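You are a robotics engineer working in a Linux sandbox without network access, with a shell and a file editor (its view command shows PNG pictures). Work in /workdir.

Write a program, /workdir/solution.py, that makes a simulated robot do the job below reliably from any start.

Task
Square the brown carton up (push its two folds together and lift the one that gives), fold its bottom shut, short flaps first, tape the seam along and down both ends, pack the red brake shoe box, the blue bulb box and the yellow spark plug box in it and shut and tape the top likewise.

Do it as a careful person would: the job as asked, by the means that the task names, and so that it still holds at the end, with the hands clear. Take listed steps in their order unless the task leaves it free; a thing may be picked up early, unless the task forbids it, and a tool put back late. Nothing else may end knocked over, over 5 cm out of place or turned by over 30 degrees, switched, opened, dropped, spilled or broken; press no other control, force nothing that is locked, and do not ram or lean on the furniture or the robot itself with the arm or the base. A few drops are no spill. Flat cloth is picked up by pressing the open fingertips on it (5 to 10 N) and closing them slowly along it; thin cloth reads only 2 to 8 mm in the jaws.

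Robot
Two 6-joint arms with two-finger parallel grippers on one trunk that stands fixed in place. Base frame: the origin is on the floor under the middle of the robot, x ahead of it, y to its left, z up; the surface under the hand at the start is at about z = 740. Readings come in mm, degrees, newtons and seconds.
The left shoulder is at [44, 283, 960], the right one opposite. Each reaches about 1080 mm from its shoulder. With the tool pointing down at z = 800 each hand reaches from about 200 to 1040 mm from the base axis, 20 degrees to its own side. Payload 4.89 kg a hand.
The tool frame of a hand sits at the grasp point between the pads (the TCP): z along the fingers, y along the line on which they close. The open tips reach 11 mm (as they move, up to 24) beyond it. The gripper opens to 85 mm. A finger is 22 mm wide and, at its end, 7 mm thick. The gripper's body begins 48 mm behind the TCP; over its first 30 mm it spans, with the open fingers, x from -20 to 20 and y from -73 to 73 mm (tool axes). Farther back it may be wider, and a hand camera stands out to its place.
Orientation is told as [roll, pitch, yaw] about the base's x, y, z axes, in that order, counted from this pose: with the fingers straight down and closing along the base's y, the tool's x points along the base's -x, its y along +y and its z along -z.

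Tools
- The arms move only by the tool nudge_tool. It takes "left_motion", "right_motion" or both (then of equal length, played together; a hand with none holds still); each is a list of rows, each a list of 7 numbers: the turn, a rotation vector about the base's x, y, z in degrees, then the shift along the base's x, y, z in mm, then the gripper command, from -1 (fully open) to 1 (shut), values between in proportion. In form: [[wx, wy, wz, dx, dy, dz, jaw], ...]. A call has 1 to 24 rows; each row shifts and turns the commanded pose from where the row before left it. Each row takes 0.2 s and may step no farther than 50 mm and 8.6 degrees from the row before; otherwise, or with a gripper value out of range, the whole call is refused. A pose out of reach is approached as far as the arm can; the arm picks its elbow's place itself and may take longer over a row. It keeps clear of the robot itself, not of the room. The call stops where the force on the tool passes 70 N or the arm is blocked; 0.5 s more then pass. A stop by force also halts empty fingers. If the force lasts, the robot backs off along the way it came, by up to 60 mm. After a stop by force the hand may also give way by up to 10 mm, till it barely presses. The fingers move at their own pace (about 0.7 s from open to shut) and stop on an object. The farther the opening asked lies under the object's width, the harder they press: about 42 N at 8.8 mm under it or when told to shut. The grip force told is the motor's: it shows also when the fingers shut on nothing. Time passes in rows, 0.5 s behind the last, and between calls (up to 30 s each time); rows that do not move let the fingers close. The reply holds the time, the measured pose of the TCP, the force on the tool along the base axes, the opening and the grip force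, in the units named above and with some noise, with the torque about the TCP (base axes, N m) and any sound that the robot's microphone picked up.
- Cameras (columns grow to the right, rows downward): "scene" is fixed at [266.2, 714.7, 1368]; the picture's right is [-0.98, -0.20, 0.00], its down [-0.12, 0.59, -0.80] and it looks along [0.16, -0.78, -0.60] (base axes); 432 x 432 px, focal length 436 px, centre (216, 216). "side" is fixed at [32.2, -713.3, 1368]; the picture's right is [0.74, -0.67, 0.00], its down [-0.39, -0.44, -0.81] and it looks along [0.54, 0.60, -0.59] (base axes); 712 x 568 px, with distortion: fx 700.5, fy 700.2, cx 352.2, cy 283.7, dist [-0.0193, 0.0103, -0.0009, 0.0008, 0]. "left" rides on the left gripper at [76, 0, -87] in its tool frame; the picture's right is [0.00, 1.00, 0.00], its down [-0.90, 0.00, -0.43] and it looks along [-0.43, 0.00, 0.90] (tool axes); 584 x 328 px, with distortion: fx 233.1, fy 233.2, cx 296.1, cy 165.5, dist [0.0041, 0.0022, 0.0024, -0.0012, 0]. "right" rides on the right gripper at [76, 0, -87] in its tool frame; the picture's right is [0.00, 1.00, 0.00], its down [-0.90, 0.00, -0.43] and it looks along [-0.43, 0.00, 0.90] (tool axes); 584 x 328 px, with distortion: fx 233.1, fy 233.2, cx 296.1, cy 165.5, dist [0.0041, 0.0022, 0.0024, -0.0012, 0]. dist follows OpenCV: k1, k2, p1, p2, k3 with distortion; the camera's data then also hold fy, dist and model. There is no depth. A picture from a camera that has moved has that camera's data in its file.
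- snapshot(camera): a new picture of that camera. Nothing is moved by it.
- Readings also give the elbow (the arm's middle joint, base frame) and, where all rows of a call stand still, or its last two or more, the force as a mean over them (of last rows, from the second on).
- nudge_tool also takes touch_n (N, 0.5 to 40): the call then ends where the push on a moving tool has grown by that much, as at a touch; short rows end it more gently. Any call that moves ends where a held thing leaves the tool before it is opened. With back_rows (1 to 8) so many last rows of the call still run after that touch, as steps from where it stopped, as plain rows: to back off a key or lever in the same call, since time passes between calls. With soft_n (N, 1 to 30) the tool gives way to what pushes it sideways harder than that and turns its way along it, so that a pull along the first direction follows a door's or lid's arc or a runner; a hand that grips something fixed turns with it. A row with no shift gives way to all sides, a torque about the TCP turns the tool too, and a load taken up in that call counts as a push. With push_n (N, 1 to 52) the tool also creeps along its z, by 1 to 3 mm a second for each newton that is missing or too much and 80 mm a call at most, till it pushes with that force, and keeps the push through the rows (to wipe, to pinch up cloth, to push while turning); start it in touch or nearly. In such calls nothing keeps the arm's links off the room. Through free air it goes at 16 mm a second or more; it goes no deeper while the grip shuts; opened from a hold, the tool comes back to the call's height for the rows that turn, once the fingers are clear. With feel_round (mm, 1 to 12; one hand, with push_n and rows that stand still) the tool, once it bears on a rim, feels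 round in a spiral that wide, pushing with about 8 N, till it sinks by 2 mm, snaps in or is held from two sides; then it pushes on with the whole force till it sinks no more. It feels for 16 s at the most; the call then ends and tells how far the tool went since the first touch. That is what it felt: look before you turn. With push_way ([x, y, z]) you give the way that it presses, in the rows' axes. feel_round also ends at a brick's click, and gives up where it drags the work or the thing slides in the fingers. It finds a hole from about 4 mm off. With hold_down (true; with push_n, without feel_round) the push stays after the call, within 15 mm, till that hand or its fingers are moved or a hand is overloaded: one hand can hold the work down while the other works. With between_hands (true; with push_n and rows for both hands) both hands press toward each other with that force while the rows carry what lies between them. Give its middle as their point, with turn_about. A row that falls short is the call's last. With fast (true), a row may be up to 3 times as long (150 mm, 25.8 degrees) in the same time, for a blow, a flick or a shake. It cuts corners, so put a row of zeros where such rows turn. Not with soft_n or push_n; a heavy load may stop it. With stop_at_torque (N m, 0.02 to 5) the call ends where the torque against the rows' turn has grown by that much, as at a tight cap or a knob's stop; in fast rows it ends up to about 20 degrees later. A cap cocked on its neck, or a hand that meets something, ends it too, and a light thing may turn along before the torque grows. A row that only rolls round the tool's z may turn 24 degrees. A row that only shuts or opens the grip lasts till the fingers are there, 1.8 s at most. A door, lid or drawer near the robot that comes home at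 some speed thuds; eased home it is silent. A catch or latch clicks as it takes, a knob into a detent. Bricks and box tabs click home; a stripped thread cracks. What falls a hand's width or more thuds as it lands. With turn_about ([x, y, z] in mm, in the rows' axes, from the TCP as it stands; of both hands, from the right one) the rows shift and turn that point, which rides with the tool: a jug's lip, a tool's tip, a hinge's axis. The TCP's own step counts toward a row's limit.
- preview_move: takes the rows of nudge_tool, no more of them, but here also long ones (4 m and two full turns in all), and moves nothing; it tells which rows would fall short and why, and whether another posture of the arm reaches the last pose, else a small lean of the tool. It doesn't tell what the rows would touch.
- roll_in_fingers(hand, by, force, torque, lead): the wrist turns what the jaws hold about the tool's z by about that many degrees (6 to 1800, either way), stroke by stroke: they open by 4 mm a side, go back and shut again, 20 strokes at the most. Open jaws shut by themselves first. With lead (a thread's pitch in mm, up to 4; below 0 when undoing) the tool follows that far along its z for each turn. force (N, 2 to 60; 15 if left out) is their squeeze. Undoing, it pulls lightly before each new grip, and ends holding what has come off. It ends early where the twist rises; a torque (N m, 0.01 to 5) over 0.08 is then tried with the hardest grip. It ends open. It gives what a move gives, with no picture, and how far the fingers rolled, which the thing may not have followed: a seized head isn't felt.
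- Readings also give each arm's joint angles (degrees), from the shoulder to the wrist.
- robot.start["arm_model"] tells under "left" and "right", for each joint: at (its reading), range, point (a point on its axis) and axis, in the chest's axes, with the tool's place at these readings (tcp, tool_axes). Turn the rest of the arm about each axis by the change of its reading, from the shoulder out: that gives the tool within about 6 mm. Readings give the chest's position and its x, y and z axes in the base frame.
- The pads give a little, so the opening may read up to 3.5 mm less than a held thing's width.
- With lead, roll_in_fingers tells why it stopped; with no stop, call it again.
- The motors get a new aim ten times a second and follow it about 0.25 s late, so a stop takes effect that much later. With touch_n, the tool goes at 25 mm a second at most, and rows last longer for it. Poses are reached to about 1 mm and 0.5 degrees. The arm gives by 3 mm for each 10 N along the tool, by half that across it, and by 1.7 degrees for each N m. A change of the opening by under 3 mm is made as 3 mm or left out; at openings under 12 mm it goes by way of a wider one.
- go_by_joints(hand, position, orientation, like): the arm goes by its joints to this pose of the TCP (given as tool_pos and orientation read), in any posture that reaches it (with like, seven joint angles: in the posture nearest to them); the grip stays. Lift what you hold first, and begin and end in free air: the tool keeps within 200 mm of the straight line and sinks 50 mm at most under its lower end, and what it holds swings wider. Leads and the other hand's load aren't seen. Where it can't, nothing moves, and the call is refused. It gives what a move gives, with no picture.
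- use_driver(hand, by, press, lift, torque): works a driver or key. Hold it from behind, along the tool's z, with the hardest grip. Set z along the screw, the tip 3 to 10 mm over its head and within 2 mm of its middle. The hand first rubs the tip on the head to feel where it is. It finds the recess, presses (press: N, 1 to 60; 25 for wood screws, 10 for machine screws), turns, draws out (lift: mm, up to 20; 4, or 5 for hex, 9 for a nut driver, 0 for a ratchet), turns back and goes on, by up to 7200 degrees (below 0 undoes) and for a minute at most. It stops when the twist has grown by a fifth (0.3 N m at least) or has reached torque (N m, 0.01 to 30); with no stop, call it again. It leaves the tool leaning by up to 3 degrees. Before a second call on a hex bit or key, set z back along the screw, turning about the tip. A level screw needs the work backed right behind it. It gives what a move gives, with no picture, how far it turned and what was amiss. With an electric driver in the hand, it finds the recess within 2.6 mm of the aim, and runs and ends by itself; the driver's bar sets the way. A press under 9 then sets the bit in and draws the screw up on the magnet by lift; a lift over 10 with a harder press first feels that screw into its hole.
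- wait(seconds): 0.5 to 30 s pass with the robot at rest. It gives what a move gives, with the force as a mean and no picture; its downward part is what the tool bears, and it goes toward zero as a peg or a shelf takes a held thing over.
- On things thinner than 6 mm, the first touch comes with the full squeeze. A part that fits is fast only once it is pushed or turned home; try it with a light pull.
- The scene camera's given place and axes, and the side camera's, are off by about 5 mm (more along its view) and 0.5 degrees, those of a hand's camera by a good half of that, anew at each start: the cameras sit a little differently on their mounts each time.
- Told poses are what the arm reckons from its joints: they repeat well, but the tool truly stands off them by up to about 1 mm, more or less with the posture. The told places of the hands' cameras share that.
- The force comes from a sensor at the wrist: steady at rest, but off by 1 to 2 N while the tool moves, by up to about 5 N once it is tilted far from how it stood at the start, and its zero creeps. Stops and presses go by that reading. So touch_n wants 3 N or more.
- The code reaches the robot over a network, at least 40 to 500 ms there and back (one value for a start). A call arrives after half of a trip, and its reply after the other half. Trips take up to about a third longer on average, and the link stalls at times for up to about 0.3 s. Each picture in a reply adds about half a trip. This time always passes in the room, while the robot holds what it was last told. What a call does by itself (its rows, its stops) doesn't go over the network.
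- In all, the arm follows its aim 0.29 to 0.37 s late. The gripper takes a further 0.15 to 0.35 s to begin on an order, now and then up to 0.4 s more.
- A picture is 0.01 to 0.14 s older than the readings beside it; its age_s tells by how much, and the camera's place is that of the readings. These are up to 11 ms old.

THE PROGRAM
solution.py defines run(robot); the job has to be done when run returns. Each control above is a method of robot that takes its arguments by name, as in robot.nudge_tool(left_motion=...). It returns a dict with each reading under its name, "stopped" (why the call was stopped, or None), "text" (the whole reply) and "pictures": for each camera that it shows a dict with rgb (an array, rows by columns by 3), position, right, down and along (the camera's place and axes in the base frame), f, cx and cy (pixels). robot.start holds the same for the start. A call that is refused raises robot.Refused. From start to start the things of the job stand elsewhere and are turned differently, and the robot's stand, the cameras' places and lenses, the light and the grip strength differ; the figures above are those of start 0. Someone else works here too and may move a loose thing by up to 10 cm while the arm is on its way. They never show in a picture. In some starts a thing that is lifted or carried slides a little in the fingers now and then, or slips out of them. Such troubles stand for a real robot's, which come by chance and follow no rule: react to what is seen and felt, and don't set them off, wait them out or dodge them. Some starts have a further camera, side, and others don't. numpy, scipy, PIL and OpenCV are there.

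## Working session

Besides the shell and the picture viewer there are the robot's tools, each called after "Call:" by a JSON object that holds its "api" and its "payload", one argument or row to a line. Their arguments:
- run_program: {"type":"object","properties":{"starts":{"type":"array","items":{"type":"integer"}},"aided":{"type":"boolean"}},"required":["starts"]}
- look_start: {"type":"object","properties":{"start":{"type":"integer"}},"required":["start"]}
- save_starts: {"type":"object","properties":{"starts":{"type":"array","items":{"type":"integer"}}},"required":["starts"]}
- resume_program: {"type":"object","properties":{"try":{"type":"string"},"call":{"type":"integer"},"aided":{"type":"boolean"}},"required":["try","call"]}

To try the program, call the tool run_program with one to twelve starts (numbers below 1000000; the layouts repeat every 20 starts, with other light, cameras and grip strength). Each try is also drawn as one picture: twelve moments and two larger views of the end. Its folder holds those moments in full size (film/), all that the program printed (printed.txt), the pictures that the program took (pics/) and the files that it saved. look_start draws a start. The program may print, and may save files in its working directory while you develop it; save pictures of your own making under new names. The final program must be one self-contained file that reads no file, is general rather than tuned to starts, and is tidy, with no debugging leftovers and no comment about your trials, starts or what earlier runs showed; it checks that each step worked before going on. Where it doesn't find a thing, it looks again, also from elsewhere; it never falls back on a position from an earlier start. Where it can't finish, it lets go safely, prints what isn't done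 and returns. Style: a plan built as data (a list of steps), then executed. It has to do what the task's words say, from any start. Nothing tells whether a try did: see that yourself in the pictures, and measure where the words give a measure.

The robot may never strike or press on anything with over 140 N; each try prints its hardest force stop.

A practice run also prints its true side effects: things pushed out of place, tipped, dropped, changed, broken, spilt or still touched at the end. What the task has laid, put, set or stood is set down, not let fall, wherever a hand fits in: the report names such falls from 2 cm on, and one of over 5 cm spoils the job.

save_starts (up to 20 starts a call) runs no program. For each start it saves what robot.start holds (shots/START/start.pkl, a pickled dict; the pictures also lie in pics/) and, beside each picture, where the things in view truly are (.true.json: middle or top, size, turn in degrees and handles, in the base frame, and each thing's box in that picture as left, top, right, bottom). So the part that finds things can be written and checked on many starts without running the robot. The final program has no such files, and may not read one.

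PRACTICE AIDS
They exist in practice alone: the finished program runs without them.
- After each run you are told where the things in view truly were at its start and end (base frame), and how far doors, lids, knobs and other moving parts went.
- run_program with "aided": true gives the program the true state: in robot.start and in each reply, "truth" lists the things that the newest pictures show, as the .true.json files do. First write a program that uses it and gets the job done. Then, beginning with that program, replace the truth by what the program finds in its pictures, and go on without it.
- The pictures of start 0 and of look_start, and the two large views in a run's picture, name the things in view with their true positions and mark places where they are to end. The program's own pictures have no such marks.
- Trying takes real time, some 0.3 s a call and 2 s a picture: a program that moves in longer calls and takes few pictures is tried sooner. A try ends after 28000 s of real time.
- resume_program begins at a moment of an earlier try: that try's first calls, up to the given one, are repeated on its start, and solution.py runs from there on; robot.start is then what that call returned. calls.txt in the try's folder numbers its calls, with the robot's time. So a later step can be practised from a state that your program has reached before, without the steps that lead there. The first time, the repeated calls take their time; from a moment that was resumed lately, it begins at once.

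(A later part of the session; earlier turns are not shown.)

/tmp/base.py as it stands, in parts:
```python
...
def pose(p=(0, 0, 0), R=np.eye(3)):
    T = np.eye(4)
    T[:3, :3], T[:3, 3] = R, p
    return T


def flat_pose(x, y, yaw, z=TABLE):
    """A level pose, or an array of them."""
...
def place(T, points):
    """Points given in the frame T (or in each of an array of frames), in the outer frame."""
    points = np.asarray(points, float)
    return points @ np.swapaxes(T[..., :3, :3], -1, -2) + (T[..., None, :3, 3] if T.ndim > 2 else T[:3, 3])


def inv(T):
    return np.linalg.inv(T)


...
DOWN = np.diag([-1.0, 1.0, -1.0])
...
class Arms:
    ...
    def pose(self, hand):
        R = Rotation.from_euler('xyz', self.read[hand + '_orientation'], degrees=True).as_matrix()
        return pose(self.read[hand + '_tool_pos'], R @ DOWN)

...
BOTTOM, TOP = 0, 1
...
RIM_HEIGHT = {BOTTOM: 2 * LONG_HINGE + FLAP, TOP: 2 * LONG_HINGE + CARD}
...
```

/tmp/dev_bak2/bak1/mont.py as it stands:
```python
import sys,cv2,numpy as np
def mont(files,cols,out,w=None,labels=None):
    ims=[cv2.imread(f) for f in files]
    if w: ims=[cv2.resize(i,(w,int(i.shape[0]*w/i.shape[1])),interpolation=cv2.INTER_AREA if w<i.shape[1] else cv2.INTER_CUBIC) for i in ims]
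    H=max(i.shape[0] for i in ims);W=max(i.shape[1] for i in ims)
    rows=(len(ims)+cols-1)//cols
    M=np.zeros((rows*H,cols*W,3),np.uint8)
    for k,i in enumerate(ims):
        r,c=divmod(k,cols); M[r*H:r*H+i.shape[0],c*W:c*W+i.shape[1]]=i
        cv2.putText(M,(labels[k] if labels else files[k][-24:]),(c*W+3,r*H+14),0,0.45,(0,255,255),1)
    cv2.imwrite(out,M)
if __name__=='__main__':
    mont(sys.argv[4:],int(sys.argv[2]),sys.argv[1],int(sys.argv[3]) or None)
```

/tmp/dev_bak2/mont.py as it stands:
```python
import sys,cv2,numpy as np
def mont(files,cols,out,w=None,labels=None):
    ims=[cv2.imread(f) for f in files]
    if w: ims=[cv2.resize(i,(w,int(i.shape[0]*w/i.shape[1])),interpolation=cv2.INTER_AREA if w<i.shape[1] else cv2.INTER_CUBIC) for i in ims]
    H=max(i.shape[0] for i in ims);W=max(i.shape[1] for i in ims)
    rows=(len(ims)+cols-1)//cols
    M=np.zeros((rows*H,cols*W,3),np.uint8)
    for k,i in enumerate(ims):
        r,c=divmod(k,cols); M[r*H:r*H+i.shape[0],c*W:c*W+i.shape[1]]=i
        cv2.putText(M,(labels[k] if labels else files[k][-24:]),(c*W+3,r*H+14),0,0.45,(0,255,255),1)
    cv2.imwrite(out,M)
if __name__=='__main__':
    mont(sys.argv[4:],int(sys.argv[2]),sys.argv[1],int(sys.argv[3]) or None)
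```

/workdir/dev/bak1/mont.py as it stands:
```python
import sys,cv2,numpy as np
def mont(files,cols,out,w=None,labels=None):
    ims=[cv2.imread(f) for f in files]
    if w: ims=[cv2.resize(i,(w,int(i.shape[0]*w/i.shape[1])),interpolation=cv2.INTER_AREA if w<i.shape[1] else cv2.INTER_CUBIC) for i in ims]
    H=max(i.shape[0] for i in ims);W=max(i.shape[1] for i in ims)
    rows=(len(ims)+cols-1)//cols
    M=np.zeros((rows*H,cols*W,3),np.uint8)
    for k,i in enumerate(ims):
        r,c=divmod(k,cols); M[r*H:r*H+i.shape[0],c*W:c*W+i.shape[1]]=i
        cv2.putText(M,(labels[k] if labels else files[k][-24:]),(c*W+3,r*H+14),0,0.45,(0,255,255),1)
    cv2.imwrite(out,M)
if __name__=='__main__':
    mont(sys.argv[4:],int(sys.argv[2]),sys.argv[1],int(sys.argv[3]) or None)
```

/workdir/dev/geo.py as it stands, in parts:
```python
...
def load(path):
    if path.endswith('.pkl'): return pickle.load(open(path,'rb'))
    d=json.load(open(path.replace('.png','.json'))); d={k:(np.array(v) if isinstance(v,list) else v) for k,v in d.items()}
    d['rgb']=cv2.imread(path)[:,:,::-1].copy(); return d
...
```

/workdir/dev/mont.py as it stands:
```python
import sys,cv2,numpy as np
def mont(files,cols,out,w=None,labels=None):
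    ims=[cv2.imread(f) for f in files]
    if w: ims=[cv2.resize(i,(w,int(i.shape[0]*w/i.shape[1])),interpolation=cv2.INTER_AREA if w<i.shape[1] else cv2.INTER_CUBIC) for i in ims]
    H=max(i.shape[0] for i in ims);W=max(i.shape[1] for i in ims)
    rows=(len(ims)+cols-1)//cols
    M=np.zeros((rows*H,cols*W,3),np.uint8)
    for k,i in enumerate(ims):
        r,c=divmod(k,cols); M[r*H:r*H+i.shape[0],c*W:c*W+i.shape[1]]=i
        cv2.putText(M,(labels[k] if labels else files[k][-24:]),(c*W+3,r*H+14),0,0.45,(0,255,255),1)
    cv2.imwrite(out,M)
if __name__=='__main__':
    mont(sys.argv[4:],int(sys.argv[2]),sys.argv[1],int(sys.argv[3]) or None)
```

```bash
cd /workdir && cat > /tmp/st.py <<'E'
import base64,zlib,pickle,sys
def st(f):
    return pickle.loads(zlib.decompress(base64.b64decode(open(f).read().split()[1])))
E
python3 - <<'E'
exec(open('/tmp/st.py').read()); exec(open('/tmp/base.py').read())
import json,re
for n in (36,21,25,26,27,28,29,30):
    d=st('runs/052_start%d/state1.txt'%n); L=open('runs/052_start%d/log.txt'%n).read()
    print(n,'wring',round(d['gun'][3]['wring'],1),re.findall(r' N (\S+)',L)[:3], open('runs/052_start%d/calls.txt'%n).read().split('\n')[:2])
for f,C in (('runs/053_start29/a.json',flat_pose(440,-267,-121)),('runs/052_start29/c169r.json',flat_pose(440,-269,-121.3)),('runs/052_start30/t137.json',flat_pose(441,-253,-122))):
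    j=json.load(open(f)); rim=C@pose(RIM_HEIGHT[BOTTOM]*Z)
    for t in j['truth']:
        if t['name']=='red tape gun': print(t, place(inv(rim),[t['centre'],t['handles'][0]]).round(1))
    r=j['read']; tool=pose(r['right_tool_pos'],Rotation.from_euler('xyz',r['right_orientation'],degrees=True).as_matrix()@DOWN); print((inv(rim)@tool).round(2))
E
head -c 1500 runs/053_start29/text.txt; python3 dev/mont.py /tmp/m.png 2 800 runs/053_start29/c182r.png runs/053_start29/c183l.png runs/053_start29/sc.png runs/053_start29/a.png
```

```text
36 wring 20.0 ['19.2', '19.3', '19.4'] ['1 1.9 s nudge_tool', '2 5.2 s nudge_tool']
21 wring 7.6 ['31.2', '30.5', '30.4'] ['1 1.7 s nudge_tool', '2 4.6 s nudge_tool']
25 wring 8.2 [] ['1 1.6 s nudge_tool', '2 4.3 s nudge_tool']
26 wring 20.0 [] ['1 1.6 s nudge_tool', '2 3.9 s nudge_tool']
27 wring 0.0 ['34.3', '34.9', '35.2'] ['1 1.7 s nudge_tool', '2 4.6 s nudge_tool']
28 wring 8.7 ['28.5', '28.8', '28.8'] ['1 1.7 s nudge_tool', '2 4.2 s nudge_tool']
29 wring 18.7 ['34.2', '34.2'] ['1 1.7 s nudge_tool', '2 4.0 s nudge_tool']
30 wring 20.0 ['19.9', '19.5', '19.4'] ['1 2.0 s nudge_tool', '2 4.7 s nudge_tool']
{'name': 'red tape gun', 'centre': [543.0, -108.0, 1055.0], 'size': [307.0, 125.0, 58.0], 'yaw': -65.0, 'tilt': 86, 'foot_top_z': [896.0, 1213.0], 'handles': [[532.0, -116.0, 1149.0]]} [[-189.3    6.4  129. ]
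 [-176.8    1.1  223. ]]
[[-3.5000e-01 -9.3000e-01  1.2000e-01 -1.7445e+02]
 [-3.8000e-01  2.0000e-02 -9.3000e-01  9.9700e+00]
 [ 8.6000e-01 -3.7000e-01 -3.6000e-01  1.6900e+02]
 [ 0.0000e+00  0.0000e+00  0.0000e+00  1.0000e+00]]
{'name': 'red tape gun', 'centre': [550.0, -91.0, 1059.0], 'size': [307.0, 125.0, 58.0], 'yaw': 48.0, 'tilt': 90, 'foot_top_z': [903.0, 1214.0], 'handles': [[539.0, -108.0, 1152.0]]} [[-209.2    1.5  133. ]
 [-189.     0.9  226. ]]
[[ 3.000e-02 -1.000e+00 -2.000e-02 -1.907e+02]
 [-3.800e-01  0.000e+00 -9.300e-01  6.820e+00]
 [ 9.300e-01  3.000e-02 -3.800e-01  1.686e+02]
 [ 0.000e+00  0.000e+00  0.000e+00  1.000e+00]]
{'name': 'red tape gun', 'centre': [543.0, -92.0, 1057.0], 'size': [307.0, 125.0, 58.0], 'yaw': -49.0, 'tilt': 84, 'foot_top_z': [899.0, 1216.0], 'handles': [[530.0, -101.0, 1151.0]]} [[-190.6    1.2  131. ]
 [-176.1   -5.1  225. ]]
[[  -0.36   -0.91    0.18 -175.76]
 [  -0.44   -0.     -0.9     3.49]
 [   0.82   -0.4    -0.4   173.2 ]
 [   0.      0.      0.      1.  ]]
170 t: 328.3 | left_tool_pos: [400.8, -326.3, 947.2] | left_orientation: [0.0, -46.2, -68.5] | left_wrist_force: [1.3, -0.7, 23.1] | left_mean force: [1.22, -0.62, 22.97] | left_still pressing with: 24 | left_wrist_torque: [-0.31, 0.05, -0.11] | left_grip_width: 68.8 | left_finger_force: 6.5 | left_joint angles: [52.7, 37.9, 0.0, 92.0, 175.0, 78.7, -11.1] | left_elbow: [213.0, 207.9, 1295.0] | right_tool_pos: [544.6, -109.6, 1094.8] | right_orientation: [5.0, 67.8, -26.9] | right_wrist_force: [0.1, 1.7, -5.6] | right_mean force: [-0.01, 1.51, -5.64] | right_wrist_torque: [-0.1, 0.25, 0.22] | right_grip_width: 22.0 | right_finger_force: 33.6 | right_joint angles: [4.7, 36.3, 0.0, 57.8, 31.0, 56.1, 13.8] | right_elbow: [310.1, -392.0, 1301.9] | chest position: [-0.5,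 0.2, 960.0] | chest axes: [[1.0, 0.0, 0.0003], [0.0, 1.0, -0.0003], [-0.0003, 0.0003, 1.0]]
171 t: 329.6 | left_tool_pos: [400.8, -326.3, 947.2] | left_orientation: [0.0, -46.2, -68.5] | left_wrist_force: [1.0, -0.7, 23.3] | left_still pressing with: 24 | left_wrist_torque: [-0.34, 0.04, -0.12] | left_grip_width: 68.8 | left_finger_force: 6.5 | left_joint angles: [52.7, 37.9, 0.0, 92.0, 175.0, 78.7, -11.1] | left_elbow: [213.0, 207.9, 1295.0] | right_tool_pos: [550.9, -103.2, 1042.6] | right_orientation: [-12.9, 67.8, -43.9] | right_wrist_force: [0.3, 1.7, -5.1] | right_wrist_torque: [-0.12, 0.17, 0.25] | right_grip_width: 22.0 | right_finger_force: 33.0 | right_joint angles: [5.8, 39.9, 0.0, 59.6, 35.5, 57.1, 20.0
```

View /tmp/m.png

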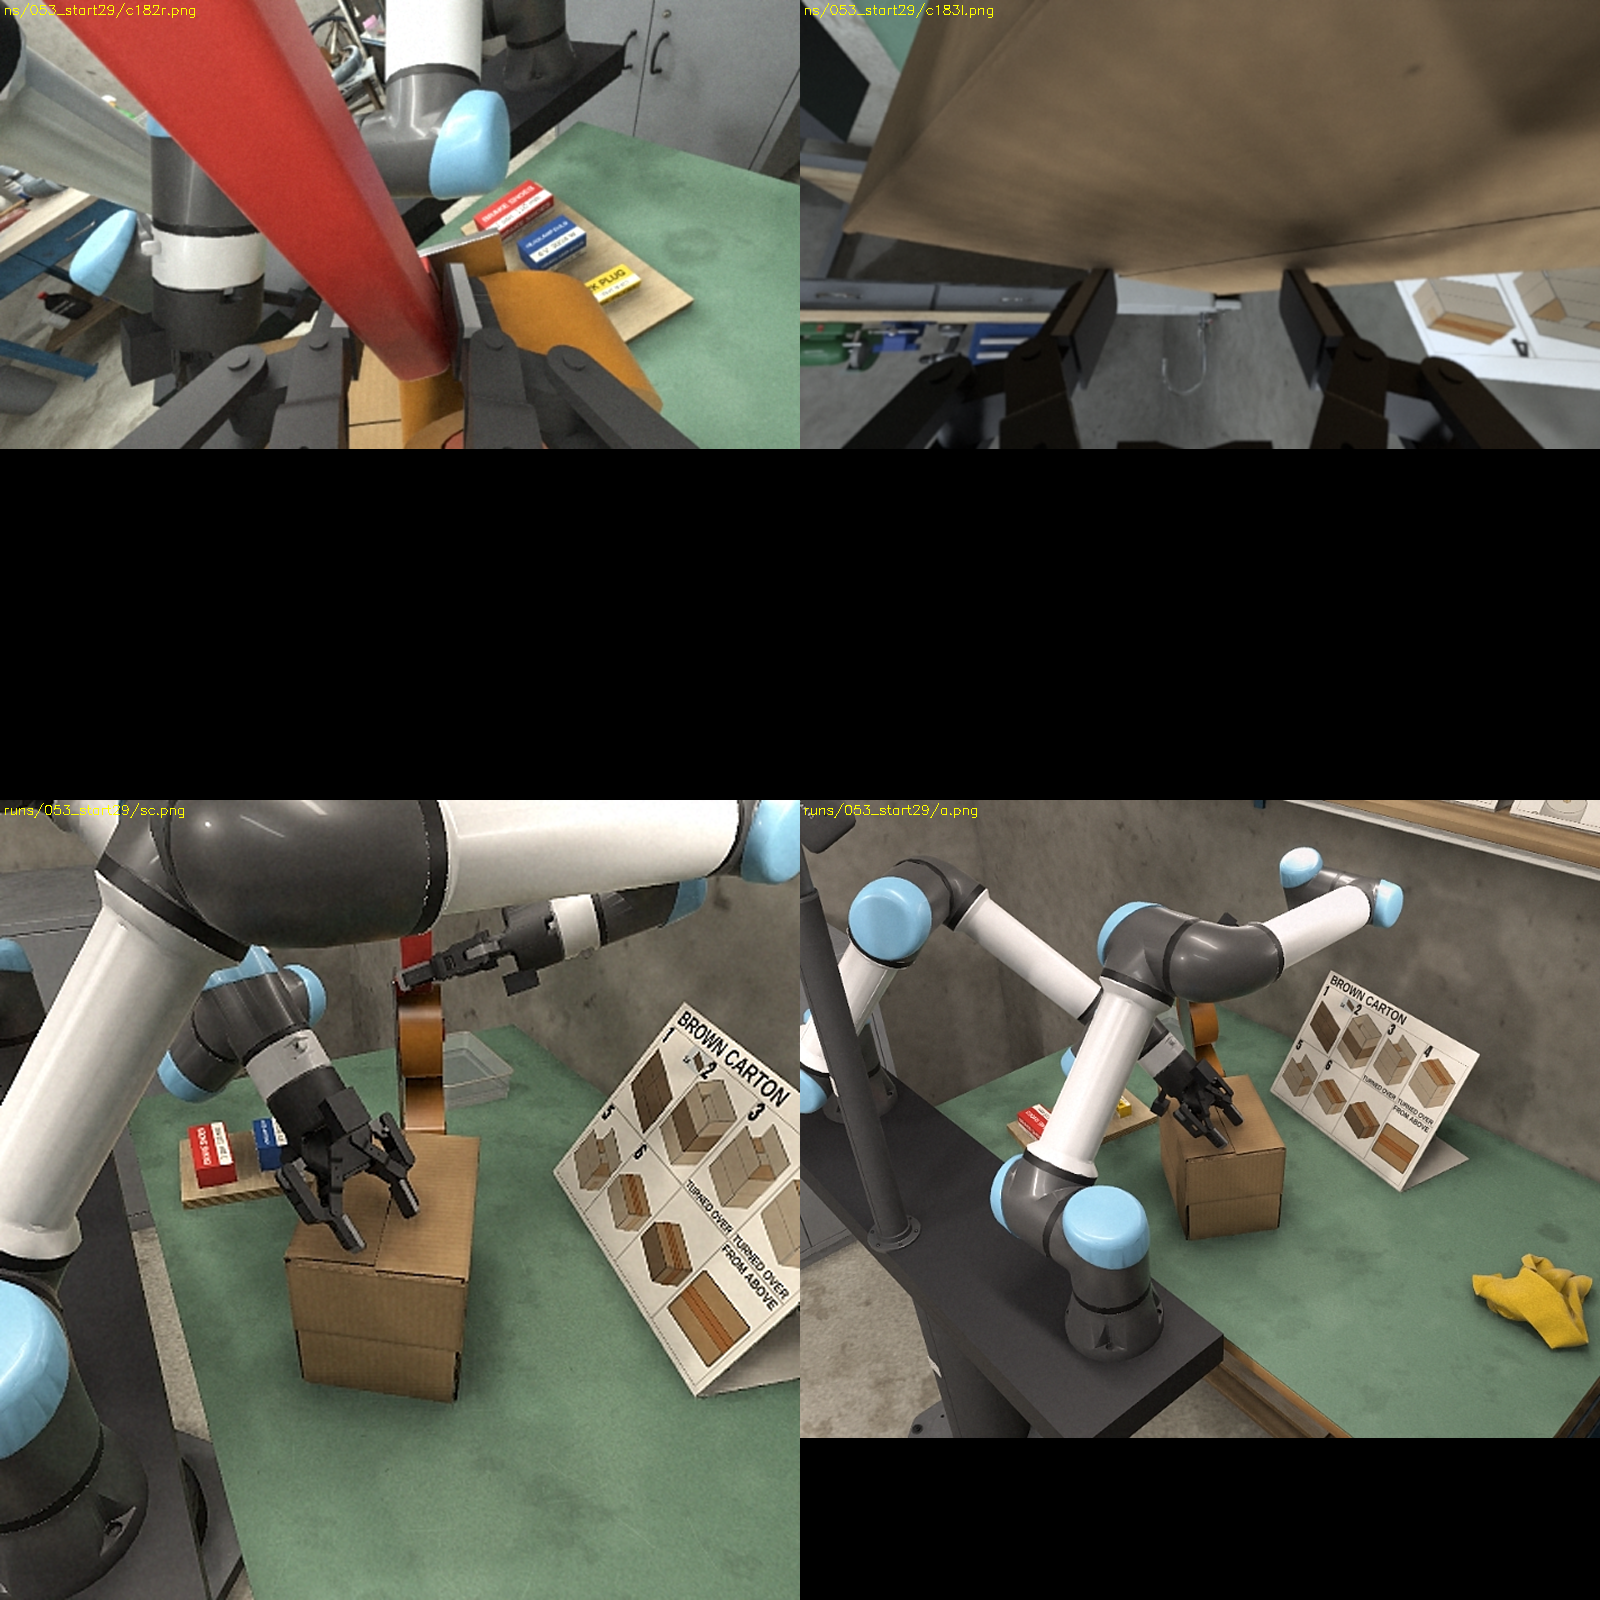

